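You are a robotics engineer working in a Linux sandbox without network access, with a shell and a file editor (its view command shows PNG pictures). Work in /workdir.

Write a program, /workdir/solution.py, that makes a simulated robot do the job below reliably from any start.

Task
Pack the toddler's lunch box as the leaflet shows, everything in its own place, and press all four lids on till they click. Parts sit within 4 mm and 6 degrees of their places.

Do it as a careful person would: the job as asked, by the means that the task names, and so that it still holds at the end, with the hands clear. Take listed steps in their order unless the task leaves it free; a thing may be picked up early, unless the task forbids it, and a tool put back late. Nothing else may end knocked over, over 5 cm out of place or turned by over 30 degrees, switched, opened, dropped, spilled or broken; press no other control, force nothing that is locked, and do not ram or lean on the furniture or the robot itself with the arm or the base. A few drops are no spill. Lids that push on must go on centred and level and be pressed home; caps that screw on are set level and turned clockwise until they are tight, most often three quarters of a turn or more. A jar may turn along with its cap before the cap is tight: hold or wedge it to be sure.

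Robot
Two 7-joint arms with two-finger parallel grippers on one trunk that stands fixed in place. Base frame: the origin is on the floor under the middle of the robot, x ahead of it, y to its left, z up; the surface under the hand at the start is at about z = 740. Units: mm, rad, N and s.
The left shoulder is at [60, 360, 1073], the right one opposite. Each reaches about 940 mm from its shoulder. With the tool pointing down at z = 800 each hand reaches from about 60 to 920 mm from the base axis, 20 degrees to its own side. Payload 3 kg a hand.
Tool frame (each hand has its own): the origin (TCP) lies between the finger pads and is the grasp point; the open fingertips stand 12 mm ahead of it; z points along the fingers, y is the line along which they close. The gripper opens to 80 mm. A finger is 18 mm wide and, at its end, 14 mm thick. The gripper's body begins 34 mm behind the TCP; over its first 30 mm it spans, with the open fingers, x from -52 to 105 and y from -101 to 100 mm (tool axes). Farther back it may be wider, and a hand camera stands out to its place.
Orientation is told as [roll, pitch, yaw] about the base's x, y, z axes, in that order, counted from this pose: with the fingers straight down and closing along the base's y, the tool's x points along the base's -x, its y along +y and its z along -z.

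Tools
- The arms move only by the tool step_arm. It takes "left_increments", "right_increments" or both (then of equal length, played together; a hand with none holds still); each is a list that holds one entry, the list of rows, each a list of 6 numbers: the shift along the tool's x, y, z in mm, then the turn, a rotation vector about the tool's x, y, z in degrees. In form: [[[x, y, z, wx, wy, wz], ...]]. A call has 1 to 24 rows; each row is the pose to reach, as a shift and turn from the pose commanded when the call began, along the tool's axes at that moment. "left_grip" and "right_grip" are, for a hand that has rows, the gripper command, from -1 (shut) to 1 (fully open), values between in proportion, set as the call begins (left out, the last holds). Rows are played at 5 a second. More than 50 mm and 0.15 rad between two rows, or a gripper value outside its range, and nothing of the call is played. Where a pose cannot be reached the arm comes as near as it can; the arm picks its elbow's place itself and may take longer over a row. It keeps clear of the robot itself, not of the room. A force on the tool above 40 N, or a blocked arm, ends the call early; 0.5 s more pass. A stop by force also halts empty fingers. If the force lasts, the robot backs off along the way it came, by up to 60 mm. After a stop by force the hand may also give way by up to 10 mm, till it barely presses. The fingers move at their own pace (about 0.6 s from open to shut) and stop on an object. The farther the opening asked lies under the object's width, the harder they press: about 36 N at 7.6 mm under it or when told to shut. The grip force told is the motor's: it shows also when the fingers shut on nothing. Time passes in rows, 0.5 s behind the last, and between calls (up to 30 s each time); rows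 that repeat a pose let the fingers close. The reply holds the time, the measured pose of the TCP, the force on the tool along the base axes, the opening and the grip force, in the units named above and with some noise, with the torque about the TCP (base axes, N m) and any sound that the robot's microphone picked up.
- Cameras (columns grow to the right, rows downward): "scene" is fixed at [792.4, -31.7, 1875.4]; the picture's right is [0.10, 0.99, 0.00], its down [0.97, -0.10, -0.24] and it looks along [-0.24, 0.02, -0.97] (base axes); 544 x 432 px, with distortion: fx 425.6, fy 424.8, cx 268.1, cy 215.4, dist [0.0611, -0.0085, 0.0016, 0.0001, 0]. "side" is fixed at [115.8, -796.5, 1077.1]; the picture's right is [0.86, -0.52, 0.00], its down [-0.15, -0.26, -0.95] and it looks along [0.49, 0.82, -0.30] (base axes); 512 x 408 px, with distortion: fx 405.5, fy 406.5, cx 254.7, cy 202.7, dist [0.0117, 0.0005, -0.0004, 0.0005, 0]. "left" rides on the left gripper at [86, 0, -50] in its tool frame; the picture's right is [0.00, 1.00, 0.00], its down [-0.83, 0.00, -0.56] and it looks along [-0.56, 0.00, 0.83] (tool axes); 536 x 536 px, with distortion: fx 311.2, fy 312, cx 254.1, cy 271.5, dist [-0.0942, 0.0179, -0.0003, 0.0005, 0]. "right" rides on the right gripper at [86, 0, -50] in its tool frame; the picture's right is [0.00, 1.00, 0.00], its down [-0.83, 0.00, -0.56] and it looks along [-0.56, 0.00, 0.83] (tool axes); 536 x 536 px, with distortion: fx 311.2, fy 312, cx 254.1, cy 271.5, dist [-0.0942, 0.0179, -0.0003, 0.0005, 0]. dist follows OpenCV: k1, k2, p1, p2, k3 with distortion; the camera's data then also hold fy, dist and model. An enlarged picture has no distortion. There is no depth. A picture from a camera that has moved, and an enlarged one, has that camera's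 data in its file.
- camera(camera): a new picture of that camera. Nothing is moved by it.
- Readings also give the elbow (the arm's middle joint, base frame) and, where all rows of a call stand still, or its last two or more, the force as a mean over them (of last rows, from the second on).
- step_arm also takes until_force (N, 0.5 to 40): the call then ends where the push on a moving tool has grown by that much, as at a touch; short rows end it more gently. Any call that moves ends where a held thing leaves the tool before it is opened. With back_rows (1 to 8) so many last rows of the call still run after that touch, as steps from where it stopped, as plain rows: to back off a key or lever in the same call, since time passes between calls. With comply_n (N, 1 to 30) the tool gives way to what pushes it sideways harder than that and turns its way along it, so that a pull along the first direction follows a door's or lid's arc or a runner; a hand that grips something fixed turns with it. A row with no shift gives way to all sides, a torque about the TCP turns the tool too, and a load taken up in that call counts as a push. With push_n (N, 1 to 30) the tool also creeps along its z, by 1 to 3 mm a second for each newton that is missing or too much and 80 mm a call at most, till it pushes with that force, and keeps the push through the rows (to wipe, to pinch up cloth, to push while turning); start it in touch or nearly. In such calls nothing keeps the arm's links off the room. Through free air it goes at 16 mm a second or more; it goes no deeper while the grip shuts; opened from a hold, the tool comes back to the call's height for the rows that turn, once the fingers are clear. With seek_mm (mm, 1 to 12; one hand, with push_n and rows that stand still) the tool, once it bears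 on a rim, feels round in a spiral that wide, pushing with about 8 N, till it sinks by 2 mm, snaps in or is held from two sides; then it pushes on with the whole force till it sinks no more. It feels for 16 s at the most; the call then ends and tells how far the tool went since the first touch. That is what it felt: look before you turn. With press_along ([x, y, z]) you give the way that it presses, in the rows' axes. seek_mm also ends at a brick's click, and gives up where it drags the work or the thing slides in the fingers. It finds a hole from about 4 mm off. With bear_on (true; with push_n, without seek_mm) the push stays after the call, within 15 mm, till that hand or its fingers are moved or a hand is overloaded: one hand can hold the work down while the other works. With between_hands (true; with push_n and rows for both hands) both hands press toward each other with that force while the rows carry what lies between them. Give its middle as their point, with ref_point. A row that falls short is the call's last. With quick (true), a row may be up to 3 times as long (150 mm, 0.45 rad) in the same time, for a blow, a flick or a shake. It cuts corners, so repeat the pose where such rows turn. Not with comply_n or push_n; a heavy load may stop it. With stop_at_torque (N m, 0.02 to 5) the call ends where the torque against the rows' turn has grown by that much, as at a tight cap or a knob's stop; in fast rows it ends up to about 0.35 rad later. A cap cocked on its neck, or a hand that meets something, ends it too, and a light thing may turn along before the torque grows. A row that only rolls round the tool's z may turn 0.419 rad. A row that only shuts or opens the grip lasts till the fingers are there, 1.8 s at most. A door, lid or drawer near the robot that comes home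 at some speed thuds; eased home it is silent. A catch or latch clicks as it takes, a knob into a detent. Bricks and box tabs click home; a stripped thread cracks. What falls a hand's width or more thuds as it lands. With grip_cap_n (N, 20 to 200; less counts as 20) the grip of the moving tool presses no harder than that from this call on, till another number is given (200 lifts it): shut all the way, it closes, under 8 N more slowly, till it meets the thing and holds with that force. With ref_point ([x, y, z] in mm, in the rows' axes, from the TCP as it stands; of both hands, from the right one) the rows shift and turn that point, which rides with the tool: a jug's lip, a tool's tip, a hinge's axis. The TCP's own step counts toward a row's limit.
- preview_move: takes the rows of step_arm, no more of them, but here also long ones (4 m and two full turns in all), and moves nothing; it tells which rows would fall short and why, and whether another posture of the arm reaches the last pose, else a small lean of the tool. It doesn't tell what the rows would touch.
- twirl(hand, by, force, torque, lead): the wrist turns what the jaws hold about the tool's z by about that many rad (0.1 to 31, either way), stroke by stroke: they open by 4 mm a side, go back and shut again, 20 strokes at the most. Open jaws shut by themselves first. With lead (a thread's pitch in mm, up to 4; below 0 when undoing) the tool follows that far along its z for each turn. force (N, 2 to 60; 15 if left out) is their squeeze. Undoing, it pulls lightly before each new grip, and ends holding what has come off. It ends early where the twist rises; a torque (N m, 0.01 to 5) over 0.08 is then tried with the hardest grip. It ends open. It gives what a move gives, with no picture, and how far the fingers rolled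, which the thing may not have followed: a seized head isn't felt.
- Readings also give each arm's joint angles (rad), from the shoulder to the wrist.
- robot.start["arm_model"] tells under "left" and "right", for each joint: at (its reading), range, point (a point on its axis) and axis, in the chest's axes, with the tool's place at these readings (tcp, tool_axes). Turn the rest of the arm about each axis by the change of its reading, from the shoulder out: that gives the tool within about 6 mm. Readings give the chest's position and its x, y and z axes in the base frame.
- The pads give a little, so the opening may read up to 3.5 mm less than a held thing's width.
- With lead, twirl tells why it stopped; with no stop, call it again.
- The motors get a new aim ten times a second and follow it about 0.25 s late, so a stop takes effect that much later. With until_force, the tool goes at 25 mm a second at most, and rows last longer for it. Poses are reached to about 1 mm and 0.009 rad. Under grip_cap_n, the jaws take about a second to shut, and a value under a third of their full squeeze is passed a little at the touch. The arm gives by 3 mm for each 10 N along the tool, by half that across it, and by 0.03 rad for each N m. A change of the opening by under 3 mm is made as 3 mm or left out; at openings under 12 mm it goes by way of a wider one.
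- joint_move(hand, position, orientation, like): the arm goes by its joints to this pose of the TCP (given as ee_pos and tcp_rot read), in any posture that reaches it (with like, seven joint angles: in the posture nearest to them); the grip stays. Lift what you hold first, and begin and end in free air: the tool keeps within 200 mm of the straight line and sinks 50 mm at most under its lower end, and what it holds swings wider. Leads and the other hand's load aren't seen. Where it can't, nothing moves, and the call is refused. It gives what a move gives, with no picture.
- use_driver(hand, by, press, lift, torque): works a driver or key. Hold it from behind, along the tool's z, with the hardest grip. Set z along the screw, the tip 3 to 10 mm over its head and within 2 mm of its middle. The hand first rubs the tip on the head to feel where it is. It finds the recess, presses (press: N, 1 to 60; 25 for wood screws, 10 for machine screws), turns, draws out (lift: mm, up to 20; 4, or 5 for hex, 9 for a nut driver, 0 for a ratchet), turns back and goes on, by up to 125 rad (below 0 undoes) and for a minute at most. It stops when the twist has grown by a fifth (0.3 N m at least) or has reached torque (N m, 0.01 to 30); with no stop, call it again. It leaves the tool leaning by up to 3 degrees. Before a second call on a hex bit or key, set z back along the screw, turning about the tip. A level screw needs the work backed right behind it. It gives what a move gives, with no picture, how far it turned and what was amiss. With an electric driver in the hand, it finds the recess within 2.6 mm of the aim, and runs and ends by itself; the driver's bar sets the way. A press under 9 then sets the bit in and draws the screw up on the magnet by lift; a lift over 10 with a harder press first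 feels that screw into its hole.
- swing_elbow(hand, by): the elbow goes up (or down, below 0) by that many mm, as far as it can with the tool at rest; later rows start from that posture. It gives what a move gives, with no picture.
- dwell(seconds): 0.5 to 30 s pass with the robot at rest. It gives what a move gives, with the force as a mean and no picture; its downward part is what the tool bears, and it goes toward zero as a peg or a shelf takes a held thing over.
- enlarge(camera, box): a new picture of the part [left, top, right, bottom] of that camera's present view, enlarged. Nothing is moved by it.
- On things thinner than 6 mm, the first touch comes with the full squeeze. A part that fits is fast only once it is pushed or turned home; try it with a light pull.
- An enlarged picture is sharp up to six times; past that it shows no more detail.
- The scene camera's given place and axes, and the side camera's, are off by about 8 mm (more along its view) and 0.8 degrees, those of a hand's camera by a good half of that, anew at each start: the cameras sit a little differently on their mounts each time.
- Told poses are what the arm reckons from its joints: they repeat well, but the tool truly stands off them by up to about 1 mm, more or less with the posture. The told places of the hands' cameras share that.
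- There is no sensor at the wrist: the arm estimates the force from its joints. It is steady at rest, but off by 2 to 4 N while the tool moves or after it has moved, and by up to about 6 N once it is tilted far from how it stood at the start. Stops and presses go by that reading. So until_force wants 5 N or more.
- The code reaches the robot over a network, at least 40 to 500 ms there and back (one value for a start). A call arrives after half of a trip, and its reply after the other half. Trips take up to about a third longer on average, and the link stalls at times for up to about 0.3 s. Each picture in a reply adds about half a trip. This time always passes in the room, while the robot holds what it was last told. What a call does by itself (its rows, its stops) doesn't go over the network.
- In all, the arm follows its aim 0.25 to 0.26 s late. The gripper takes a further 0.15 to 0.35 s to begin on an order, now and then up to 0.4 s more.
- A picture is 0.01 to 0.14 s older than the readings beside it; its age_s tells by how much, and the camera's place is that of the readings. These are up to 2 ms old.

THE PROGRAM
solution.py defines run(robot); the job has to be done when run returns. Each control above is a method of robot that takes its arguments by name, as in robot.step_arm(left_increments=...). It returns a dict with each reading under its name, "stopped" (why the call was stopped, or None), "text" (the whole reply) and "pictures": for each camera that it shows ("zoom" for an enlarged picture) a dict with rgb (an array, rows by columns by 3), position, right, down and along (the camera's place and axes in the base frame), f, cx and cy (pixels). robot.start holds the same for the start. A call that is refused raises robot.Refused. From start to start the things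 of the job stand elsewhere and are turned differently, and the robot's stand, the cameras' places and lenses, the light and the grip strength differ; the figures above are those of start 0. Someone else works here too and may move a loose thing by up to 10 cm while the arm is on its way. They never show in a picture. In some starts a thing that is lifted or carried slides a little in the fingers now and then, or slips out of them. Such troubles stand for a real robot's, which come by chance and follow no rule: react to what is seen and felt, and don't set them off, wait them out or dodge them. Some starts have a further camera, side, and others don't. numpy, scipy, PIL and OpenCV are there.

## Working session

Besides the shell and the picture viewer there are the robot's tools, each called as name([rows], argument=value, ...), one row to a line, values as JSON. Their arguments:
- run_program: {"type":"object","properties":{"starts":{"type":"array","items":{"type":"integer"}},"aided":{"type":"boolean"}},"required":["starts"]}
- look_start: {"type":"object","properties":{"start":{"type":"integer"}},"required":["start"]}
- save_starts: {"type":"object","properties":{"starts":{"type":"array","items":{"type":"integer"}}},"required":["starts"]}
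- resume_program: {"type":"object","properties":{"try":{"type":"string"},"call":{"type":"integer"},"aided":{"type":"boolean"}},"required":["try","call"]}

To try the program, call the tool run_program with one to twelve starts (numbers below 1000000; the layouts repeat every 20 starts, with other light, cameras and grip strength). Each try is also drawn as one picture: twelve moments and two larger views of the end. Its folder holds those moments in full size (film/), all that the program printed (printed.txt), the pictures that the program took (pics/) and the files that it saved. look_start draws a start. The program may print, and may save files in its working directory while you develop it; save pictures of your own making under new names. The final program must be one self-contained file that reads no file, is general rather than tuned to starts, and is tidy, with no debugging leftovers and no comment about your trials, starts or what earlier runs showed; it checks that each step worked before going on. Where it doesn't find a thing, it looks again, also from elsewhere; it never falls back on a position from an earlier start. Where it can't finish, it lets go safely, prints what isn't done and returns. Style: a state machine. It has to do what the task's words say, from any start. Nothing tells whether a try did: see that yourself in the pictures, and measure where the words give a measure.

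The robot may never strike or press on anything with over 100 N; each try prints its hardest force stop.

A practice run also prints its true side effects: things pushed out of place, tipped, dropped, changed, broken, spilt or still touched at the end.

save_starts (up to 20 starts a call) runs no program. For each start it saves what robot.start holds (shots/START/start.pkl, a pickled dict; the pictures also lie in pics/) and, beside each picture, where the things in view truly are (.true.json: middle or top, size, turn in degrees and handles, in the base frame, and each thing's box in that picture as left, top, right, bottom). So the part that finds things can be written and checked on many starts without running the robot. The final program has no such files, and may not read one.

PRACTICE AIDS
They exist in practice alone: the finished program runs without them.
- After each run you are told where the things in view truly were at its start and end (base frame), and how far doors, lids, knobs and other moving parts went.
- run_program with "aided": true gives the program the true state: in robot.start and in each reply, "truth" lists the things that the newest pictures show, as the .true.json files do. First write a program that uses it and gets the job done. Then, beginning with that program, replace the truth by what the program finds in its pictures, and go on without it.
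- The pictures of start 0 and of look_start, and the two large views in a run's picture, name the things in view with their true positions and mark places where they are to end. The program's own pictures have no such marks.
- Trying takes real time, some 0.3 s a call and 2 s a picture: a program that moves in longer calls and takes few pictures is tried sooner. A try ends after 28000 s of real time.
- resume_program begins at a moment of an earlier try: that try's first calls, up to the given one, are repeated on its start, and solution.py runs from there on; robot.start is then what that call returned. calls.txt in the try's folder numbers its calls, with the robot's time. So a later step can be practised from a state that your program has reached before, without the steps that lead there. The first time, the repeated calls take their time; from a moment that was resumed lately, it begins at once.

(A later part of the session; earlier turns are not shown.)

run_program(starts=[174,176,177,179,182,183], aided=true)

```text
start 174: the program ran to its end; ended at 426 s after 223 calls; force stops 0; side effects: none; picture: runs/054_start174/film.png
truly, at the start (base frame, mm): lunch box middle [695.0, 0.0, 768.0], turned -90.0 degrees; long divider middle [880.0, 234.0, 764.0], turned -95.0 degrees; short divider middle [808.0, 240.0, 764.0], turned -95.0 degrees; short divider middle [844.0, 237.0, 764.0], turned -95.0 degrees; purple snack pot middle [582.0, -520.0, 759.0], turned -142.0 degrees; green snack pot middle [680.0, -402.0, 759.0], turned 15.0 degrees; orange snack pot middle [880.0, -108.0, 759.0], turned -176.0 degrees; sandwich square middle [830.0, 442.0, 751.0], turned 31.0 degrees; rice cake middle [633.0, 194.0, 758.0], turned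 57.0 degrees; sandwich square middle [585.0, 381.0, 761.0], turned -93.0 degrees; rice cake middle [535.0, 201.0, 753.0], turned 176.0 degrees; mini muffin middle [510.0, 295.0, 760.0], turned 73.0 degrees; ice pack middle [859.0, 40.0, 763.0], turned 27.0 degrees; chunky spoon middle [551.0, 87.0, 748.0], turned 90.0 degrees; chunky fork middle [567.0, -64.0, 748.0], turned -110.0 degrees; snack pot lid middle [590.0, -178.0, 745.0], turned -71.0 degrees
truly, at the end (base frame, mm): lunch box middle [694.0, 0.0, 768.0], turned -90.0 degrees; long divider middle [778.0, 148.0, 754.0], turned -56.0 degrees; short divider middle [814.0, 239.0, 764.0], turned -95.0 degrees; short divider middle [850.0, 236.0, 764.0], turned -95.0 degrees; purple snack pot middle [582.0, -520.0, 759.0], turned -142.0 degrees; green snack pot middle [680.0, -402.0, 759.0], turned 15.0 degrees; orange snack pot middle [880.0, -108.0, 759.0], turned -176.0 degrees; sandwich square middle [830.0, 442.0, 751.0], turned 31.0 degrees; rice cake middle [633.0, 194.0, 758.0], turned 56.0 degrees; sandwich square middle [585.0, 381.0, 761.0], turned -93.0 degrees; rice cake middle [535.0, 201.0, 753.0], turned 176.0 degrees; mini muffin middle [510.0, 295.0, 760.0], turned 73.0 degrees; ice pack middle [859.0, 40.0, 763.0], turned 27.0 degrees; chunky spoon middle [551.0, 87.0, 748.0], turned 90.0 degrees; chunky fork middle [567.0, -64.0, 748.0], turned -110.0 degrees; snack pot lid middle [590.0, -178.0, 745.0], turned -71.0 degrees

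start 176: the program ran to its end; ended at 332 s after 156 calls; force stops 0; side effects: none; picture: runs/054_start176/film.png
truly, at the start (base frame, mm): lunch box middle [645.0, 6.0, 768.0], turned -88.0 degrees; long divider middle [786.0, 261.0, 764.0], turned -96.0 degrees; short divider middle [715.0, 269.0, 764.0], turned -96.0 degrees; short divider middle [750.0, 265.0, 764.0], turned -96.0 degrees; purple snack pot middle [596.0, -305.0, 759.0], turned -102.0 degrees; green snack pot middle [580.0, -506.0, 759.0], turned 153.0 degrees; orange snack pot middle [589.0, -166.0, 759.0], turned 63.0 degrees; sandwich square middle [637.0, 284.0, 761.0], turned 116.0 degrees; rice cake middle [540.0, 310.0, 758.0], turned -12.0 degrees; sandwich square middle [581.0, 397.0, 761.0], turned -88.0 degrees; rice cake middle [437.0, 282.0, 748.0], turned -52.0 degrees; mini muffin middle [529.0, 202.0, 770.0], turned 17.0 degrees; ice pack middle [785.0, -6.0, 763.0], turned -92.0 degrees; chunky spoon middle [487.0, 116.0, 748.0], turned -167.0 degrees; chunky fork middle [488.0, 21.0, 748.0], turned 122.0 degrees; snack pot lid middle [483.0, -106.0, 745.0], turned -97.0 degrees
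truly, at the end (base frame, mm): lunch box middle [639.0, 6.0, 768.0], turned -88.0 degrees; long divider middle [620.0, 20.0, 762.0], turned -88.0 degrees; short divider middle [622.0, -15.0, 762.0], turned 2.0 degrees; short divider middle [619.0, 54.0, 762.0], turned -178.0 degrees; purple snack pot middle [596.0, -305.0, 759.0], turned -102.0 degrees; green snack pot middle [580.0, -506.0, 759.0], turned 153.0 degrees; orange snack pot middle [589.0, -166.0, 759.0], turned 63.0 degrees; sandwich square middle [637.0, 284.0, 761.0], turned 116.0 degrees; rice cake middle [540.0, 310.0, 758.0], turned -12.0 degrees; sandwich square middle [581.0, 397.0, 761.0], turned -88.0 degrees; rice cake middle [437.0, 282.0, 748.0], turned -52.0 degrees; mini muffin middle [529.0, 202.0, 770.0], turned 17.0 degrees; ice pack middle [785.0, -6.0, 763.0], turned -92.0 degrees; chunky spoon middle [487.0, 116.0, 748.0], turned -167.0 degrees; chunky fork middle [488.0, 21.0, 748.0], turned 122.0 degrees; snack pot lid middle [483.0, -106.0, 745.0], turned -97.0 degrees

start 177: the program ran to its end; ended at 573 s after 301 calls; force stops 0; side effects: none; picture: runs/054_start177/film.png
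truly, at the start (base frame, mm): lunch box middle [595.0, -50.0, 768.0], turned -90.0 degrees; long divider middle [754.0, 266.0, 764.0], turned -82.0 degrees; short divider middle [683.0, 256.0, 764.0], turned -82.0 degrees; short divider middle [718.0, 261.0, 764.0], turned -82.0 degrees; purple snack pot middle [535.0, -345.0, 759.0], turned -110.0 degrees; green snack pot middle [526.0, -443.0, 759.0], turned 45.0 degrees; orange snack pot middle [549.0, -248.0, 759.0], turned -76.0 degrees; sandwich square middle [743.0, 425.0, 751.0], turned 68.0 degrees; rice cake middle [475.0, 239.0, 758.0], turned -70.0 degrees; sandwich square middle [476.0, 406.0, 758.0], turned -15.0 degrees; rice cake middle [459.0, 141.0, 754.0], turned 1.0 degrees; mini muffin middle [583.0, 156.0, 770.0], turned 105.0 degrees; ice pack middle [761.0, 80.0, 763.0], turned -149.0 degrees; chunky spoon middle [436.0, 29.0, 748.0], turned -100.0 degrees; chunky fork middle [437.0, -72.0, 748.0], turned 172.0 degrees; snack pot lid middle [450.0, -184.0, 745.0], turned -68.0 degrees
truly, at the end (base frame, mm): lunch box middle [599.0, -46.0, 768.0], turned -90.0 degrees; long divider middle [580.0, -32.0, 762.0], turned -90.0 degrees; short divider middle [580.0, 3.0, 762.0], turned -180.0 degrees; short divider middle [580.0, -66.0, 762.0], turned 1.0 degrees; purple snack pot middle [535.0, -345.0, 759.0], turned -110.0 degrees; green snack pot middle [526.0, -443.0, 759.0], turned 45.0 degrees; orange snack pot middle [549.0, -248.0, 759.0], turned -76.0 degrees; sandwich square middle [743.0, 425.0, 751.0], turned 68.0 degrees; rice cake middle [475.0, 239.0, 758.0], turned -70.0 degrees; sandwich square middle [476.0, 406.0, 758.0], turned -15.0 degrees; rice cake middle [459.0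, 141.0, 754.0], turned 1.0 degrees; mini muffin middle [581.0, 154.0, 770.0], turned 105.0 degrees; ice pack middle [761.0, 80.0, 763.0], turned -149.0 degrees; chunky spoon middle [436.0, 29.0, 748.0], turned -100.0 degrees; chunky fork middle [437.0, -72.0, 748.0], turned 172.0 degrees; snack pot lid middle [450.0, -184.0, 745.0], turned -68.0 degrees

start 179: the program ran to its end; ended at 403 s after 159 calls; force stops 0; side effects: none; picture: runs/054_start179/film.png
truly, at the start (base frame, mm): lunch box middle [595.0, -150.0, 768.0], turned -90.0 degrees; long divider middle [746.0, 140.0, 764.0], turned -90.0 degrees; short divider middle [674.0, 140.0, 764.0], turned -90.0 degrees; short divider middle [710.0, 140.0, 764.0], turned -90.0 degrees; purple snack pot middle [579.0, -541.0, 759.0], turned 129.0 degrees; green snack pot middle [466.0, -569.0, 759.0], turned -62.0 degrees; orange snack pot middle [526.0, -330.0, 759.0], turned -22.0 degrees; sandwich square middle [521.0, 23.0, 761.0], turned -177.0 degrees; rice cake middle [510.0, 319.0, 748.0], turned 31.0 degrees; sandwich square middle [630.0, 294.0, 756.0], turned 28.0 degrees; rice cake middle [395.0, 101.0, 748.0], turned 62.0 degrees; mini muffin middle [854.0, 239.0, 760.0], turned -93.0 degrees; ice pack middle [735.0, -111.0, 763.0], turned -105.0 degrees; chunky spoon middle [441.0, -66.0, 748.0], turned 63.0 degrees; chunky fork middle [434.0, -210.0, 748.0], turned 2.0 degrees; snack pot lid middle [432.0, -322.0, 745.0], turned 28.0 degrees
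truly, at the end (base frame, mm): lunch box middle [599.0, -151.0, 768.0], turned -90.0 degrees; long divider middle [581.0, -137.0, 762.0], turned -90.0 degrees; short divider middle [581.0, -102.0, 762.0], turned -180.0 degrees; short divider middle [581.0, -171.0, 762.0], turned 180.0 degrees; purple snack pot middle [579.0, -541.0, 759.0], turned 129.0 degrees; green snack pot middle [466.0, -569.0, 759.0], turned -62.0 degrees; orange snack pot middle [526.0, -330.0, 759.0], turned -22.0 degrees; sandwich square middle [521.0, 23.0, 761.0], turned -177.0 degrees; rice cake middle [510.0, 319.0, 748.0], turned 31.0 degrees; sandwich square middle [630.0, 294.0, 756.0], turned 28.0 degrees; rice cake middle [395.0, 101.0, 748.0], turned 62.0 degrees; mini muffin middle [854.0, 239.0, 760.0], turned -93.0 degrees; ice pack middle [735.0, -111.0, 763.0], turned -105.0 degrees; chunky spoon middle [441.0, -66.0, 748.0], turned 63.0 degrees; chunky fork middle [434.0, -210.0, 748.0], turned 2.0 degrees; snack pot lid middle [432.0, -322.0, 745.0], turned 28.0 degrees

start 182: the program ran to its end; ended at 418 s after 201 calls; force stops 0; side effects: none; picture: runs/054_start182/film.png
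truly, at the start (base frame, mm): lunch box middle [709.0, -116.0, 768.0], turned -83.0 degrees; long divider middle [796.0, 190.0, 764.0], turned -90.0 degrees; short divider middle [724.0, 190.0, 764.0], turned -90.0 degrees; short divider middle [760.0, 190.0, 764.0], turned -90.0 degrees; purple snack pot middle [581.0, -411.0, 759.0], turned 105.0 degrees; green snack pot middle [559.0, -571.0, 759.0], turned -133.0 degrees; orange snack pot middle [592.0, -299.0, 759.0], turned -82.0 degrees; sandwich square middle [632.0, 90.0, 759.0], turned 160.0 degrees; rice cake middle [437.0, 232.0, 748.0], turned -138.0 degrees; sandwich square middle [657.0, 365.0, 757.0], turned -98.0 degrees; rice cake middle [873.0, 170.0, 748.0], turned -147.0 degrees; mini muffin middle [530.0, 170.0, 770.0], turned -127.0 degrees; ice pack middle [782.0, 63.0, 763.0], turned 179.0 degrees; chunky spoon middle [527.0, -114.0, 748.0], turned 139.0 degrees; chunky fork middle [507.0, -206.0, 748.0], turned 16.0 degrees; snack pot lid middle [496.0, -288.0, 745.0], turned 75.0 degrees
truly, at the end (base frame, mm): lunch box middle [710.0, -116.0, 768.0], turned -83.0 degrees; long divider middle [691.0, -105.0, 762.0], turned -84.0 degrees; short divider middle [694.0, -138.0, 762.0], turned 6.0 degrees; short divider middle [760.0, 190.0, 764.0], turned -90.0 degrees; purple snack pot middle [581.0, -411.0, 759.0], turned 105.0 degrees; green snack pot middle [559.0, -571.0, 759.0], turned -133.0 degrees; orange snack pot middle [592.0, -299.0, 759.0], turned -82.0 degrees; sandwich square middle [632.0, 90.0, 759.0], turned 160.0 degrees; rice cake middle [437.0, 232.0, 748.0], turned -138.0 degrees; sandwich square middle [657.0, 365.0, 757.0], turned -98.0 degrees; rice cake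 middle [873.0, 170.0, 748.0], turned -147.0 degrees; mini muffin middle [530.0, 170.0, 770.0], turned -127.0 degrees; ice pack middle [786.0, 64.0, 763.0], turned 179.0 degrees; chunky spoon middle [527.0, -114.0, 748.0], turned 139.0 degrees; chunky fork middle [507.0, -206.0, 748.0], turned 16.0 degrees; snack pot lid middle [496.0, -288.0, 745.0], turned 75.0 degrees

start 183: the program ran to its end; ended at 415 s after 199 calls; force stops 0; side effects: none; picture: runs/054_start183/film.png
truly, at the start (base frame, mm): lunch box middle [645.0, -50.0, 768.0], turned -90.0 degrees; long divider middle [845.0, 220.0, 764.0], turned -89.0 degrees; short divider middle [773.0, 218.0, 764.0], turned -89.0 degrees; short divider middle [809.0, 219.0, 764.0], turned -89.0 degrees; purple snack pot middle [508.0, -258.0, 759.0], turned -78.0 degrees; green snack pot middle [560.0, -378.0, 759.0], turned -61.0 degrees; orange snack pot middle [597.0, -272.0, 759.0], turned -96.0 degrees; sandwich square middle [605.0, 449.0, 751.0], turned 128.0 degrees; rice cake middle [490.0, 172.0, 754.0], turned 69.0 degrees; sandwich square middle [488.0, 99.0, 756.0], turned -172.0 degrees; rice cake middle [593.0, 257.0, 758.0], turned 103.0 degrees; mini muffin middle [472.0, 272.0, 762.0], turned 46.0 degrees; ice pack middle [825.0, 58.0, 763.0], turned -2.0 degrees; chunky spoon middle [482.0, -19.0, 748.0], turned -40.0 degrees; chunky fork middle [513.0, -134.0, 748.0], turned -85.0 degrees; snack pot lid middle [818.0, -101.0, 745.0], turned -143.0 degrees
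truly, at the end (base frame, mm): lunch box middle [645.0, -50.0, 768.0], turned -90.0 degrees; long divider middle [745.0, 113.0, 748.0], turned -86.0 degrees; short divider middle [772.0, 218.0, 764.0], turned -89.0 degrees; short divider middle [808.0, 219.0, 764.0], turned -89.0 degrees; purple snack pot middle [508.0, -258.0, 759.0], turned -78.0 degrees; green snack pot middle [560.0, -378.0, 759.0], turned -61.0 degrees; orange snack pot middle [597.0, -272.0, 759.0], turned -96.0 degrees; sandwich square middle [605.0, 449.0, 751.0], turned 128.0 degrees; rice cake middle [490.0, 172.0, 754.0], turned 69.0 degrees; sandwich square middle [488.0, 99.0, 756.0], turned -172.0 degrees; rice cake middle [593.0, 257.0, 758.0], turned 103.0 degrees; mini muffin middle [472.0, 272.0, 762.0], turned 46.0 degrees; ice pack middle [826.0, 58.0, 763.0], turned -1.0 degrees; chunky spoon middle [482.0, -19.0, 748.0], turned -40.0 degrees; chunky fork middle [513.0, -134.0, 748.0], turned -85.0 degrees; snack pot lid middle [818.0, -101.0, 745.0], turned -143.0 degrees
```

```bash
cd /workdir; python rep.py 054
```

```text
== 054_start174 ['END #223 t426 cpu47']
  long divider: emulated drop 0.35 at [754.1 111.6 869.2]
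  SEEK [(array([778.7, 147.6, 752.6]), 's0.92', True, 'err[ 0.7 -0.4 -1.4] y0.2 t49/48')] find
  long divider: there is none that a hand can take
  Not done: long divider, short divider, short divider
== 054_start176 ['END #156 t332 cpu43']
  long divider: emulated drop 0.23 at [702.  132.7 861.2]
  SEEK [(array([731.2, 175.3, 766.9]), 's0.66', True, 'err[-0.8  0.3 -0.1] y-2.6 t38/37')] find
  short divider: emulated drop 0.48 at [642.2  54.5 857.1]
  SEEK [(array([708.7, 268.9, 764. ]), 's0.94', False, 'err[-2.3 -0.1  0. ] y-1.4 t0/0'), (array([650.4,  67.9, 774.7]), 's0.84', True, 'err[-1.6 -0.1  0.7] y-26.0 t94/94
  short divider: via [460.   0. 960.]
  short divider: emulated drop 0.14 at [537.   82.5 945.9]
== 054_start177 ['END #301 t573 cpu59']
  long divider: emulated drop 0.43 at [626.5  48.7 860.8]
  SEEK [(array([665.2, 141.8, 789.8]), 's0.89', True, 'err[ 1.2 -1.2  0.8] y-0.3 t19/19')] find
  long divider: it does not go down into its place
  short divider: emulated drop 0.16 at [629.  131.  857.2]
  SEEK [(array([720. , 260.8, 764.2]), 's0.77', False, 'err[ 2.  -0.2  0.2] y-0.1 t0/0'), (array([661.7, 186.7, 758.3]), 's0.83', False, 'err[ 0.7 -0.3  0.3] y-0.4 t0/0')
  short divider: emulated drop 0.16 at [598.4  86.1 857.7]
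  SEEK [(array([635.2, 129.6, 765.6]), 's0.74', False, 'err[ 1.2 -1.4  0.6] y0.3 t7/7'), (array([578.8, -67.2, 762. ]), 's0.77', True, 'err[ 0.8 -1.2 -0. ] y0.3 t0/0')] f
  short divider: it stands too high
  SEEK [(array([583. ,   4.9, 780.6]), 's0.95', True, 'err[-0.   0.9 -0.4] y-0.4 t10/9'), (array([580.8, -65.2, 762. ]), 's0.77', True, 'err[-0.2 -0.2 -0. ] y-0.1 t0/0')]
== 054_start179 ['END #159 t403 cpu42']
  long divider: emulated drop 0.53 at [606.6 -86.1 861.9]
  SEEK [(array([639.7, -67.5, 805.2]), 's0.82', True, 'err[-0.3 -0.5  0.2] y-0.1 t15/15')] find
  short divider: emulated drop 0.25 at [608.3 -42.8 857.6]
  SEEK [(array([710.5, 139.9, 764.1]), 's0.92', False, 'err[ 0.5 -0.1  0.1] y0.1 t0/5'), (array([656.2,  38.2, 753.8]), 's0.96', True, 'err[ 0.2  0.2 -0.2] y3.8 t91/93')]
  short divider: via [ 460.    0. 1020.]
  short divider: emulated drop 0.10 at [597.8  69.8 940.5]
== 054_start182 ['END #201 t417 cpu44']
  long divider: emulated drop 0.39 at [722.7 -11.  861.8]
  SEEK [(array([742.9, 104.2, 784.7]), 's0.95', True, 'err[-0.1  0.2  0.7] y-7.8 t87/89')] find
  long divider: via [ 460.    0. 1020.]
  short divider: emulated drop 0.04 at [710.6 113.4 858.3]
  SEEK [(array([760.5, 190.8, 764.1]), 's0.88', False, 'err[0.5 0.8 0.1] y0.2 t0/0'), (array([723.9, 174.4, 774.2]), 's0.83', False, 'err[-0.1  0.4  0.2] y0.5 t1/0')] fin
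  short divider: it stands too high
  SEEK [(array([760.5, 190.8, 764.1]), 's0.88', False, 'err[0.5 0.8 0.1] y0.2 t0/0'), (array([ 696.9, -138.4,  779.9]), 's0.85', True, 'err[ 0.9  0.6 -1.1] y0.4 t10/10')]
  short divider: it does not go down into its place
  Not done: short divider, short divider
== 054_start183 ['END #199 t415 cpu58']
  long divider: emulated drop 0.43 at [689.6  53.3 863.7]
  SEEK [(array([744.4, 111.2, 747.8]), 's0.86', True, 'err[-0.6 -1.8 -0.2] y0.2 t67/72')] find
  long divider: there is none that a hand can take
  long divider: it is no longer where it was
  SEEK [(array([744.2, 111.5, 748.2]), 's0.81', True, 'err[-0.8 -1.5  0.2] y0.2 t67/72')] find
  long divider: there is none that a hand can take
  long divider: it is no longer where it was
  SEEK [(array([744.1, 111.2, 748.3]), 's0.81', True, 'err[-0.9 -1.8  0.3] y0.1 t67/72')] find
  long divider: there is none that a hand can take
  long divider: it is no longer where it was
  SEEK [(array([744.3, 111.4, 748. ]), 's0.80', True, 'err[-0.7 -1.6 -0. ] y0.1 t67/72')] find
  long divider: there is none that a hand can take
  Not done: long divider, short divider, short divider
```

```bash
cd /workdir; cat src/e_plan.py
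```

```text
# ----------------------------------------------------------------------------- planning

def surface(solids, spacing):
    """Points spread over the faces of blocks."""
    points = []
    for solid in solids:
        low, high = solid.min(0), solid.max(0)
        axes = [np.linspace(a, b, int(np.ceil((b - a) / spacing)) + 1) for a, b in zip(low, high)]
        grid = np.stack(np.meshgrid(*axes), -1).reshape(-1, 3)
        points.append(grid[np.any((grid == low) | (grid == high), axis=1)])
    return np.vstack(points)


CAMERA = pose((86, 0, -50), turn((0, -34 * DEG, 0)))
BODY = np.vstack([surface([block((-29, 29), (-100, 100), (-56, -35)), block((-51, -30), (-45, 45), (-80, -58))], 11.0),
                  apply(CAMERA, surface([block((-12, 12), (-12, 12), (-18, 0))], 9.0))])
WRIST = surface([block((-33, 33), (-100, 100), (-105, -60)), block((-60, 60), (-60, 60), (-260, -110))], 30.0)


@lru_cache
def finger_points(opening):
    return surface(hand_blocks(opening)[1:], 4.8)


class Terrain:
    """The height of all that stands on the table, widened by three margins."""

    TIGHT, EASY, WIDE = 2, 5, 8

    def __init__(self, things, least=0.0):
        self.origin = WORK_AREA[0]
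        heights = np.zeros(np.diff(WORK_AREA, axis=0)[0].astype(int), np.float32)
        solids = [apply(thing.frame, solid) for thing in things for solid in thing.kind.solids]
        for solid in sorted(solids, key=lambda solid: solid[:, 2].max()):
            corners = ((solid[:, 1::-1] - self.origin[::-1]) * 16).astype(np.int32)
            cv2.fillConvexPoly(heights, cv2.convexHull(corners), float(solid[:, 2].max() - TABLE), shift=4)
        heights = np.maximum(heights, least)
        self.heights = {margin: cv2.dilate(heights, disc(margin)) for margin in (0, self.TIGHT, self.EASY, self.WIDE)}

    def under(self, points, margin):
        heights = self.heights[margin]
        cells = np.clip(np.rint(points[:, :2] - self.origin).astype(int), 0, np.array(heights.shape) - 1)
        return TABLE + heights[cells[:, 0], cells[:, 1]]

    def room(self, frame, points, margin):
        """How far points of a frame could sink before they touch."""
        placed = apply(frame, points)
        return (placed[:, 2] - self.under(placed, margin)).min()

    def hand_room(self, frame, opening, margin=TIGHT):
        return min(self.room(frame, finger_points(round(opening)), margin), self.room(frame, BODY, self.WIDE) - 1.5,
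                   self.room(frame, WRIST, self.WIDE) - 10)


@dataclass
class Hold:
    """How the jaws take a kind of thing: they close along its y."""
    height: float               # of the TCP over its foot
    width: float
    squeeze: float              # the opening asked
    offsets: tuple = (0,)       # along its length
    rolls: tuple = (0,)         # leans and
    skews: tuple = (0,)         # turns of the hand, in degrees, that it follows when the jaws shut
    spare: float = 5.0          # how much higher it may be taken for want of room
    soft: bool = False
    thin: bool = False          # whether the fingertips have to feel for what it lies on
    bite: float = 1.6           # how deep the fingertips are set on its top to drag it

    @property
    def release(self):
        return max(self.width + 6, 14)


ROLLS = (0, -3, 3, -6, 6, -9, 9, -12, 12, -16, 16, -20, 20)
HOLDS = {
    LONG_DIVIDER: Hold(30, 4, 0, (0, -15, 15, -55, 55, -80, 80), ROLLS, spare=7),
    SHORT_DIVIDER: Hold(30, 4, 0, (-19, 19, 0, -42, 42), ROLLS, spare=7),
    ORANGE_POT: Hold(39, 50, 42), GREEN_POT: Hold(39, 50, 42), PURPLE_POT: Hold(39, 50, 42),
    POT_LID: Hold(16.5, 57, 49, spare=1.5),
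    SANDWICH: Hold(24, 50, 47.4, (0, -8, 8), ROLLS[:5], spare=4, soft=True, bite=0.7),
    RICE_CAKE: Hold(17, 50, 45.3, soft=True, bite=2.0),
    MUFFIN: Hold(31, 50, 45, skews=(0, -8, 8, -16, 16), soft=True, bite=4.0),
    FORK: Hold(18, 16, 10, (-16, -2, -34), ROLLS, spare=3.5), SPOON: Hold(18, 16, 10, (-16, -2, -34), ROLLS, spare=3.5),
    ICE_PACK: Hold(46, 20, 13, (0, -18, 18, -34, 34, -47, 47), ROLLS),
    COVER: Hold(36, 14, 0, (0, -15, 15), ROLLS[:5], spare=1.5),
    BOX: Hold(RIM, 3, 0, bite=6.0),
}
FLAT_HOLDS = {
    ICE_PACK: Hold(33, 45.6, 38, (-44, 44, 0), ROLLS[:5]),
    LONG_DIVIDER: Hold(24, 36, 29, (-52, 52, -85, 85), ROLLS[:9], spare=8.5, thin=True),
    SHORT_DIVIDER: Hold(24, 36, 29, (-52, 52), ROLLS[:9], spare=8.5, thin=True),
}


def hold_of(kind, grasp):
    return FLAT_HOLDS[kind] if kind in FLAT_HOLDS and abs(grasp[2, 1]) > 0.7 else HOLDS[kind]


@dataclass
class Option:
    """One way to take a thing or to put it down."""
    cost: float
    tool: np.ndarray
    opening: float = 0.0        # of the jaws on their way down
    fall: float = 0.0           # how far the tool stays above where it would be with more room


@dataclass
class Plan:
    cost: float
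    arm: Arm
    thing: Thing
    grasp: np.ndarray           # the tool in the thing's frame
    pick: Option
    place: Option
    spot: np.ndarray = None     # where the thing is put down or handed over on its way, if it is
    onward: "Plan" = None       # of the hand that takes it over

    @property
    def hold(self):
        return hold_of(self.thing.kind, self.grasp)

    def adapt_pick(self, terrain):
        """Brings the pick up to date; returns whether it is still much the same."""
        old, self.pick = self.pick, best_pick(self.arm, self.thing, self.grasp, terrain, self.pick.tool)
        return (self.pick.cost < old.cost + 20 and gap(self.pick.tool, old.tool) < 12
                and angle_between(self.pick.tool, old.tool) < 20 * DEG)

    def set_aside(self, grasp, things, arms):
        """Changes the plan to putting the held thing down, where it came from or at a free spot."""
        kind, terrain = self.thing.kind, Terrain(things)
        spots = free_slots(things) if kind in DIVIDERS else free_spots(self.thing, things, terrain, arms)
        if not self.thing.perched and tilt_of(self.thing.frame) < 3 * DEG:
            spots.insert(0, self.thing.frame)
        for spot in spots:
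            place = best_place(self.arm, kind, equals(kind, spot), grasp, terrain, self.arm.pose)
            if place.cost < np.inf and place.fall < 4 and (self.spot is None or gap(spot, self.spot) > 50):
                self.grasp, self.place, self.spot = grasp, place, spot
                return


@dataclass
class Drag:
    """The fingertips on a thing's top take it to a goal, as the tool goes from start to end."""
    arm: Arm
    goal: np.ndarray
    start: np.ndarray
    end: np.ndarray
    opening: float
    bite: float


def spins(kind):
    count = kind.symmetry or 24
    return [level(0, 0, 0, 2 * np.pi * k / count) for k in range(count)]


def grasps(kind, roll=0.0):
    """The tool frames in which a thing that is rolled over by so much can be held, with what each costs."""
    side = rolled(np.eye(4), kind, -roll)
    hold = hold_of(kind, side)
    for offset, flip in product(hold.offsets, (0, np.pi) if kind.symmetry == 1 or roll else (0,)):
        for pitch in range(-88, 89, 8) if kind.symmetry == 0 and len(kind.landings) > 1 else range(-48, 49, 8):
            pads = side @ level(offset, 0, hold.height - 6, flip) @ pose(rotation=turn((0, pitch * DEG, 0)))
            lift = 6 + min(abs(pitch), 40) / 25
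            grasp = pads @ pose((0, 0, lift)) @ DOWN
            if not hold.thin or offset * grasp[0, 0] > 0 and offset * grasp[0, 2] < 1:      # with room for the other hand
                yield grasp, 0.1 * abs(offset - hold.offsets[0]) + 0.1 * abs(pitch)


def aligned(thing):
    """A thing's frame with its y level: a round one is turned, and a leaning divider stood up as the jaws will do."""
    if thing.kind in DIVIDERS and not thing.overturned:
        return rolled(thing.frame, thing.kind, -np.arctan2(*thing.frame[2, 1:3]))
    if thing.kind.symmetry:
        return thing.frame
    return thing.frame @ level(0, 0, 0, np.arctan2(thing.frame[2, 1], thing.frame[2, 0]) if tilt_of(thing.frame) > 0.03
                               else -yaw_of(thing.frame))


def strain(arm, frame, like=None):
    """What an arm's posture costs, more if it is unlike a given one; infinite where it does not reach."""
    outward = np.cos(np.arctan2(frame[1, 2], frame[0, 2]) - arm.bearing(frame[:3, 3]))
    if not arm.reaches(frame) or tilt_of(frame @ DOWN) > (70 if outward > 0.85 else 51) * DEG:
        return np.inf
    if like is not None:
        return strain(arm, frame) + 0.4 * angle_between(frame, like) / DEG
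    twist, reserve = abs(arm.twist(frame)) / DEG, arm.reserve(frame)
    return (0.3 * tilt_of(frame @ DOWN) / DEG + 0.02 * twist + 0.2 * max(twist - 125, 0) + 0.3 * max(12 - reserve, 0)
            + 0.6 * max(8 - arm.wrist_bend(frame) / DEG, 0) + 0.02 * max(-arm.side * frame[1, 3] - 100, 0))


def best_pick(arm, thing, grasp, terrain, like=None):
    """The best tool pose from which the shutting jaws bring a thing into this grasp."""
    hold, frame, options = hold_of(thing.kind, grasp), aligned(thing), []
    for spin in spins(thing.kind):
        exact = frame @ spin @ grasp
        if abs(exact[2, 1]) < 0.45 and exact[2, 2] < -0.3 and arm.reserve(exact) > -70:
            for roll, skew in product(hold.rolls, hold.skews):
                pads = exact @ pose(rotation=turn((roll * DEG, 0, skew * DEG)))
                cost = abs(roll) + 0.15 * roll ** 2 + 1.5 * abs(skew) + 30 * abs(exact[2, 1])
                options.append(Option(strain(arm, pads, like) + cost, pads))
    best, width = Option(np.inf, frame), hold.width + 2 * gap(frame, thing.frame)
    for option in sorted(options, key=lambda option: option.cost):
        for extra, margin, penalty in ((19, Terrain.EASY, 0), (14, Terrain.TIGHT, 6), (9, Terrain.TIGHT, 16)):
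            if option.cost + penalty < best.cost:
                opening = max(width + extra, 14)
                lift = max(1.5 - terrain.hand_room(option.tool, opening, margin), 0)
                higher_finger = lift + hold.thin * width / 2 * abs(option.tool[:3, 1] @ frame[:3, 1])
                cost = option.cost + penalty + min(3, 15 / hold.spare) * lift
                if higher_finger < hold.spare and cost < best.cost:
                    best = Option(cost, shifted(option.tool, UP * lift), opening, lift)
    return best


def set_down(arm, hold, pads, terrain, like):
    """The lowest that the tool can come towards this pose with room to let go."""
    if not arm.reaches(pads) and not arm.reaches(shifted(pads, UP * 30)):
        return Option(np.inf, pads)
    fall = max(1 - min(terrain.hand_room(pads, opening) for opening in (max(hold.width - 8 * hold.soft, 0), hold.release)), 0)
    pads = shifted(pads, UP * fall)
    return Option(strain(arm, pads, like) + fall, pads, hold.release, fall)


def best_place(arm, kind, goals, grasp, terrain, like=None):
    """goals are the frames at which the thing may be put, each with its cost."""
    options = []
    for goal, cost in goals:
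        options.append(set_down(arm, hold_of(kind, grasp), goal @ grasp, terrain, like))
        options[-1].cost += cost
    return min(options, key=lambda option: option.cost)


def equals(kind, goal):
    return [(goal @ spin, 0.0) for spin in spins(kind)]


def nearest_equal(kind, goal, frame):
    """Of the frames that put a thing at its goal, the one that is turned most like this frame."""
    if not kind.symmetry:
        return level(*goal[:3, 3], yaw_of(frame))
    return min((goal @ spin for spin in spins(kind)), key=lambda equal: angle_between(equal, frame))


def best_drag(arm, thing, goal, terrain):
    """The handiest Drag by this arm, or None. The box is drawn with the fingers astride its leading wall."""
    kind, long = thing.kind, thing.kind.size[0] > 100
    opening, along = 20 if long else 28 if kind in (MUFFIN, *POTS) else 0, -18 if kind in CUTLERY else 0
    if kind is BOX:
        opening, along = 14, np.copysign(84.5, (inverse(thing.frame) @ goal)[0, 3])
    start = raised_to(thing.straightened, goal[2, 3])
    top = level(*thing.middle[:2], apply(start, kind.hulls[0][0])[:, 2].max(), np.arctan2(start[1, 0], start[0, 0]))
    heading, outward = unit(goal[:3, 3] - start[:3, 3]), np.cross(unit((start[:3, 3] - arm.shoulder) * (1, 1, 0)), UP)
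    axes, yaws, asides = [outward], range(0, 360, 15), (0,)
    if long and thing.roll:
        axes, yaws, asides = [outward, top[:3, 0], -top[:3, 0]], (90, 270, 82, 262, 98, 278), (0, -10, 10)
    elif long:
        yaws, asides = (90, 270), (0, -4, 4)
    for lean, axis in product(np.arange(0, 50, 8) * DEG, axes):
        options = []
        for yaw, aside in product(yaws, asides):
            hand = tool((0, 0, 0), yaw_of(top) + yaw * DEG, lean * axis)
            fingers = apply(hand, finger_points(opening))
            tips = fingers[fingers[:, 2] < fingers[:, 2].min() + 0.5].mean(0)
            hand = shifted(hand, apply(top, (along, aside, 0)) - tips)
            ends = hand, goal @ inverse(start) @ hand
            cost = strain(arm, ends[0], arm.pose) + strain(arm, ends[1]) + abs(aside)
            if cost < np.inf and min(terrain.hand_room(end, opening, 0) for end in ends) > 2:
                cramped = min(terrain.hand_room(end, opening) for end in ends) < 2
                rocking = abs(hand[:3, 0] @ heading) * (kind is MUFFIN)     # unless a finger is ahead and one behind
                options.append((cost + 100 * cramped + 150 * rocking, Drag(arm, goal, *ends, opening, HOLDS[kind].bite)))
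        if options:
            return min(options, key=lambda option: option[0])[1]
    return None


def clearing(arms, things, thing, ground):
    """The shortest Drag that brings a thing to where a hand can take it without leaving the ground, or None."""
    def blocked(frame):
        placed = apply(frame, skin(kind))
        return np.sum(placed[:, 2] < terrain.under(placed, 0) - 1.5)

    kind, terrain = thing.kind, Terrain([other for other in things if other is not thing])
    foot, on_edge = rolled(thing.frame, kind, -thing.roll), kind is ICE_PACK and not thing.roll
    slides = thing.roll and tilt_of(foot) < 12 * DEG if kind in DIVIDERS else kind not in POTS and tilt_of(foot) < 5 * DEG
    plain = [grasp for grasp, _ in grasps(kind, thing.roll)
             if tilt_of(thing.straightened @ grasp @ DOWN) < (1 if on_edge else 25) * DEG]
    for distance, heading in product(range(20, 141, 20), range(0, 360, 180 if on_edge else 30) if slides else ()):
        along = turn((0, 0, yaw_of(foot) + heading * DEG))[:, 0]
        way = [shifted(thing.frame, along * reach) for reach in range(10, distance + 1, 10)]
        if (covers(ground, apply(way[-1], kind.middle), -12)
                and max(map(blocked, way)) <= 2 * blocked(thing.frame)
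                and any(best_pick(arm, Thing(kind, way[-2]), grasp, terrain).cost < 25 for arm, grasp in product(arms, plain))):
            for drag in filter(None, (best_drag(arm, thing, way[-1], terrain) for arm in arms)):
                return drag
    return None


def giving_way(arms, things, thing):
    """The Drag that takes the box a little away from a part that it hems in; None if that would not help."""
    def pick_cost(box_frame):
        terrain = Terrain(others + [Thing(BOX, box_frame)])
        return min(best_pick(arm, thing, grasp, terrain).cost for arm in arms for grasp, _ in grasps(thing.kind, thing.roll))

    box = next(other for other in things if other.kind is BOX)
    others = [other for other in things if not covers(box.footprint, other.middle)]
    goal = box.frame @ level(-np.copysign(45, apply(inverse(box.frame), thing.middle)[0]), 0, 0)
    terrain = Terrain(others)
    if (thing in others and terrain.room(goal, skin(BOX), Terrain.TIGHT) > -1.5
            and pick_cost(goal) + 15 < pick_cost(box.frame)):
        return next(filter(None, (best_drag(arm, box, goal, terrain) for arm in arms)), None)
    return None


def free_slots(things):
    """The empty places for a divider in the rack."""
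    slots = [rack.frame @ level(0, y, RACK.size[2]) for rack in things if rack.kind is RACK for y in SLOTS]
    return [slot for slot in slots if all(thing.kind is RACK or gap(thing.frame, slot) > 20 for thing in things)]


def free_spots(thing, others, terrain, arms):
    """Free, level places for a thing among the others, the handiest first."""
    heights = terrain.heights[0][::2, ::2]
    edges = cv2.morphologyEx(heights, cv2.MORPH_GRADIENT, np.ones((3, 3))) > 1
    room = 2 * cv2.distanceTransform(1 - edges.astype(np.uint8), cv2.DIST_L2, 5)
    among = cv2.convexHull(np.vstack([other.footprint for other in others + [thing] if other.kind is not LEAFLET]))
    box = next(other.footprint for other in others if other.kind is BOX)
    needed = np.linalg.norm(thing.kind.size[:2]) / 2 + 8
    rated = []
    for i, j in 10 * np.argwhere(((heights < BOARD.size[2] + 1) & (room > needed))[::10, ::10]):
        place = WORK_AREA[0] + 2 * np.array([i, j])
        if covers(among, place, -45) and not covers(box, place):
            far = max(np.linalg.norm(place - arm.shoulder[:2]) for arm in arms)
            cost = (max(needed + 45 - room[i, j], 0) + 0.25 * max(far - 760, 0)
                    + 0.03 * np.linalg.norm(place - thing.middle[:2]))
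            rated.append((cost, np.r_[place, TABLE + heights[i, j]]))
    chosen = []
    for _, place in sorted(rated, key=lambda entry: entry[0]):
        if len(chosen) < 5 and all(np.linalg.norm(place - other) > 70 for other in chosen):
            chosen.append(place)
    return [level(*place, yaw) for place in chosen for yaw in np.arange(8 if thing.kind.symmetry else 1) * np.pi / 4]


class Planner:
    """Finds the arm and the grasp with which a thing gets to its goal, if need be with a stop on the way."""

    DETOUR = 30.0   # the cost of a stop

    def __init__(self, arms, things, thing, goal):
        self.arms, self.thing, self.kind, self.goals = arms, thing, thing.kind, equals(thing.kind, goal)
        self.others = [other for other in things if other is not thing]
        self.without, terrain = Terrain(self.others), Terrain(things)
        holds = [(arm, grasp, cost + arm.handicap) for arm in arms for grasp, cost in grasps(self.kind)]
        picks = [(arm, grasp, cost, best_pick(arm, thing, grasp, terrain)) for arm, grasp, cost in holds]
        self.picks = sorted((entry for entry in picks if entry[3].cost < np.inf), key=lambda e: e[2] + e[3].cost)[:24]
        straight = [(arm, grasp, cost + best_place(arm, self.kind, self.goals, grasp, self.without).cost)
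                    for arm, grasp, cost in holds if tilt_of(grasp @ DOWN) < 10 * DEG]
        self.straight = sorted(straight, key=lambda entry: entry[2])[:8]

    def towards(self, goals, spot=None):
        places = [best_place(arm, self.kind, goals, grasp, self.without) for arm, grasp, _, _ in self.picks]
        return [Plan(cost + pick.cost + place.cost, arm, self.thing, grasp, pick, place, spot)
                for (arm, grasp, cost, pick), place in zip(self.picks, places) if place.cost < np.inf]

    def stops(self, spot):
        """The frames in which the thing may be put down at a spot, each with its cost."""
        leans = [(0, 0.0)]
        if not self.kind.symmetry and tilt_of(self.thing.frame) > 45 * DEG:
            leans += [(lean * DEG, 1.2 * abs(lean)) for lean in (-24, -12, 12, 24)]
            leans += [(side * tilt_of(self.thing.frame), 70.0) for side in (-1, 1)]
        turns = [np.eye(4)] if self.kind.symmetry else spins(self.kind)
        return [(spot @ spin @ (lying(self.kind.points, (0, lean, 0)) if lean else np.eye(4)), cost)
                for lean, cost in leans for spin in turns]

    def onward(self, spot):
        """What it would cost to go on from a spot with a straight hand."""
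        thing = Thing(self.kind, spot)
        return min([150] + [cost + best_pick(arm, thing, grasp, self.without).cost for arm, grasp, cost in self.straight])

    def best(self):
        plans = [plan for plan in self.towards(self.goals) if plan.place.fall < 62]
        for plan in plans:
            plan.cost += tilt_of(plan.grasp @ DOWN) / DEG
        if self.kind not in DIVIDERS and all(plan.cost > self.straight[0][2] + self.DETOUR for plan in plans):
            for spot in free_spots(self.thing, self.others, self.without, self.arms):
                ways = [plan for plan in self.towards(self.stops(spot), spot) if plan.place.fall < 4]
                if ways:
                    plans.append(min(ways, key=lambda plan: plan.cost))
                    plans[-1].cost += self.DETOUR + self.onward(spot)
        return min(plans, key=lambda plan: plan.cost, default=None)


def righting(arms, things, thing):
    """The Plan for the next move of a long thing that has tumbled, or None.

    It is brought to where there is room, stood on its end, and laid down upright; these moves are rated last to first.
    """
    kind, others = thing.kind, [other for other in things if other is not thing]
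    without = Terrain(others)
    spots = free_spots(thing, others, without, arms)
    holds = [(arm, grasp) for arm in arms for roll in {0, thing.roll} for grasp, _ in grasps(kind, roll)]

    def taking(stop, plans):
        terrain = Terrain(others + [stop])
        picks = [best_pick(plan.arm, stop, plan.grasp, terrain) for plan in plans]
        return min((replace(plan, cost=plan.cost + pick.cost + plan.arm.handicap, pick=pick)
                    for plan, pick in zip(plans, picks) if pick.cost < np.inf), key=lambda plan: plan.cost, default=None)

    plans, best = [], None
    for rotation in (0, 0, 0), (0, -QUARTER, 0), (thing.roll, 0, 0):
        stops = [spot @ lying(kind.points, rotation) for spot in spots]
        onward = [taking(Thing(kind, stop), plans) for stop in stops] if plans else None
        goals = [(stop, 0.0) for stop in stops] if not plans else [(stop, plan.cost) for stop, plan in zip(stops, onward) if plan]
        plans = []
        for arm, grasp in holds if goals else ():
            if tilt_of(stops[0] @ grasp @ DOWN) < 70 * DEG:
                place = best_place(arm, kind, goals, grasp, without)
                if place.cost < np.inf and place.fall < 0.5:
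                    plans.append(Plan(place.cost, arm, thing, grasp, None, place, place.tool @ inverse(grasp)))
        best = taking(thing, plans)
        if best or not plans:
            break
    return best


BACK, ASIDE = pose((0, 0, -45)), pose((70, 0, -45))      # the way of a hand that leaves the other


def passing(arms, things, thing, goal):
    """The Plan for a divider that lies flat, or None.

    One hand lifts it by its edges at one end and holds it aslant for the other, which takes it by its faces.
    The hands keep a hand's thickness apart, with their cameras facing away from each other.
    """
    kind, plans = thing.kind, []
    terrain, without = Terrain(things), Terrain([other for other in things if other is not thing])
    for (giver, taker), (edges, _) in product((arms, arms[::-1]), grasps(kind, thing.roll)):
        end = np.sign(edges[0, 3])
        faces = level(edges[0, 3] - 94 * end, 0, HOLDS[kind].height, np.pi * (end < 0)) @ DOWN
        pick, place = best_pick(giver, thing, edges, terrain), best_place(taker, kind, equals(kind, goal), faces, without)
        for x, z, lean in product((460, 500, 540, 580), (960, 1020), (-45, 45)) if place.fall < 1 else ():
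            meeting = pose((x, 0, z), turn((0, lean * DEG, 0)) @ turn((0, 0, end * giver.side * QUARTER)))
            offer = Option(sum(max(strain(arm, meeting @ grasp @ step) for step in (np.eye(4), BACK, ASIDE))
                               for arm, grasp in ((giver, edges), (taker, faces))), meeting @ edges)
            cost = giver.handicap + pick.cost + offer.cost + place.cost + 0.3 * abs(edges[0, 3])
            plans.append(Plan(cost, giver, thing, edges, pick, offer, meeting, Plan(cost, taker, thing, faces, pick, place)))
    return min((plan for plan in plans if plan.cost < np.inf), key=lambda plan: plan.cost, default=None)


@lru_cache
def skin(kind):
    return surface(kind.solids, 7.0) if kind.size[0] > 60 else kind.points


def clear_height(frame, opening, load, terrain):
    """The height of the tool at which it and the points of its load pass well over everything."""
    room = terrain.hand_room(frame, opening, Terrain.WIDE)
    if load is not None:
        sag = 5 + 0.2 * abs(load[:, 0]).max()       # should the load slide and swing in the jaws
        room = min(room, terrain.room(frame, load, Terrain.WIDE) - sag)
    return frame[2, 3] - room + 10


def route(arm, goal, opening, load, terrain):
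    """The corners of a low, free way from the hand's pose to the goal, or to just above what is there."""
    def drawn_in(frame, distance):
        return shifted(frame, distance * unit((arm.shoulder - frame[:3, 3]) * (1, 1, 0)))

    def frames_along(corners):
        return [frame for start, end in zip(corners, corners[1:]) for frame in arm.line(start, end, 14.0)]

    best_cost, best = np.inf, None
    for first, last in sorted(product((0, 70, 150), repeat=2), key=sum):
        if 0.3 * (first + last) + goal[2, 3] < best_cost:
            corners = [arm.pose, drawn_in(arm.pose, first), drawn_in(goal, last), goal]
            height = max(clear_height(frame, opening, load, terrain) for frame in frames_along(corners))
            corners = [raised_to(frame, max(frame[2, 3], height)) for frame in corners]
            cost = (max(height, goal[2, 3]) + 0.3 * (first + last)
                    + 100 * sum(not arm.reaches(frame) for frame in frames_along(corners)))
            if cost < best_cost:
                best_cost, best = cost, corners
    return best + [best[-1], raised_to(goal, max(goal[2, 3], clear_height(goal, opening, load, terrain)))]
```

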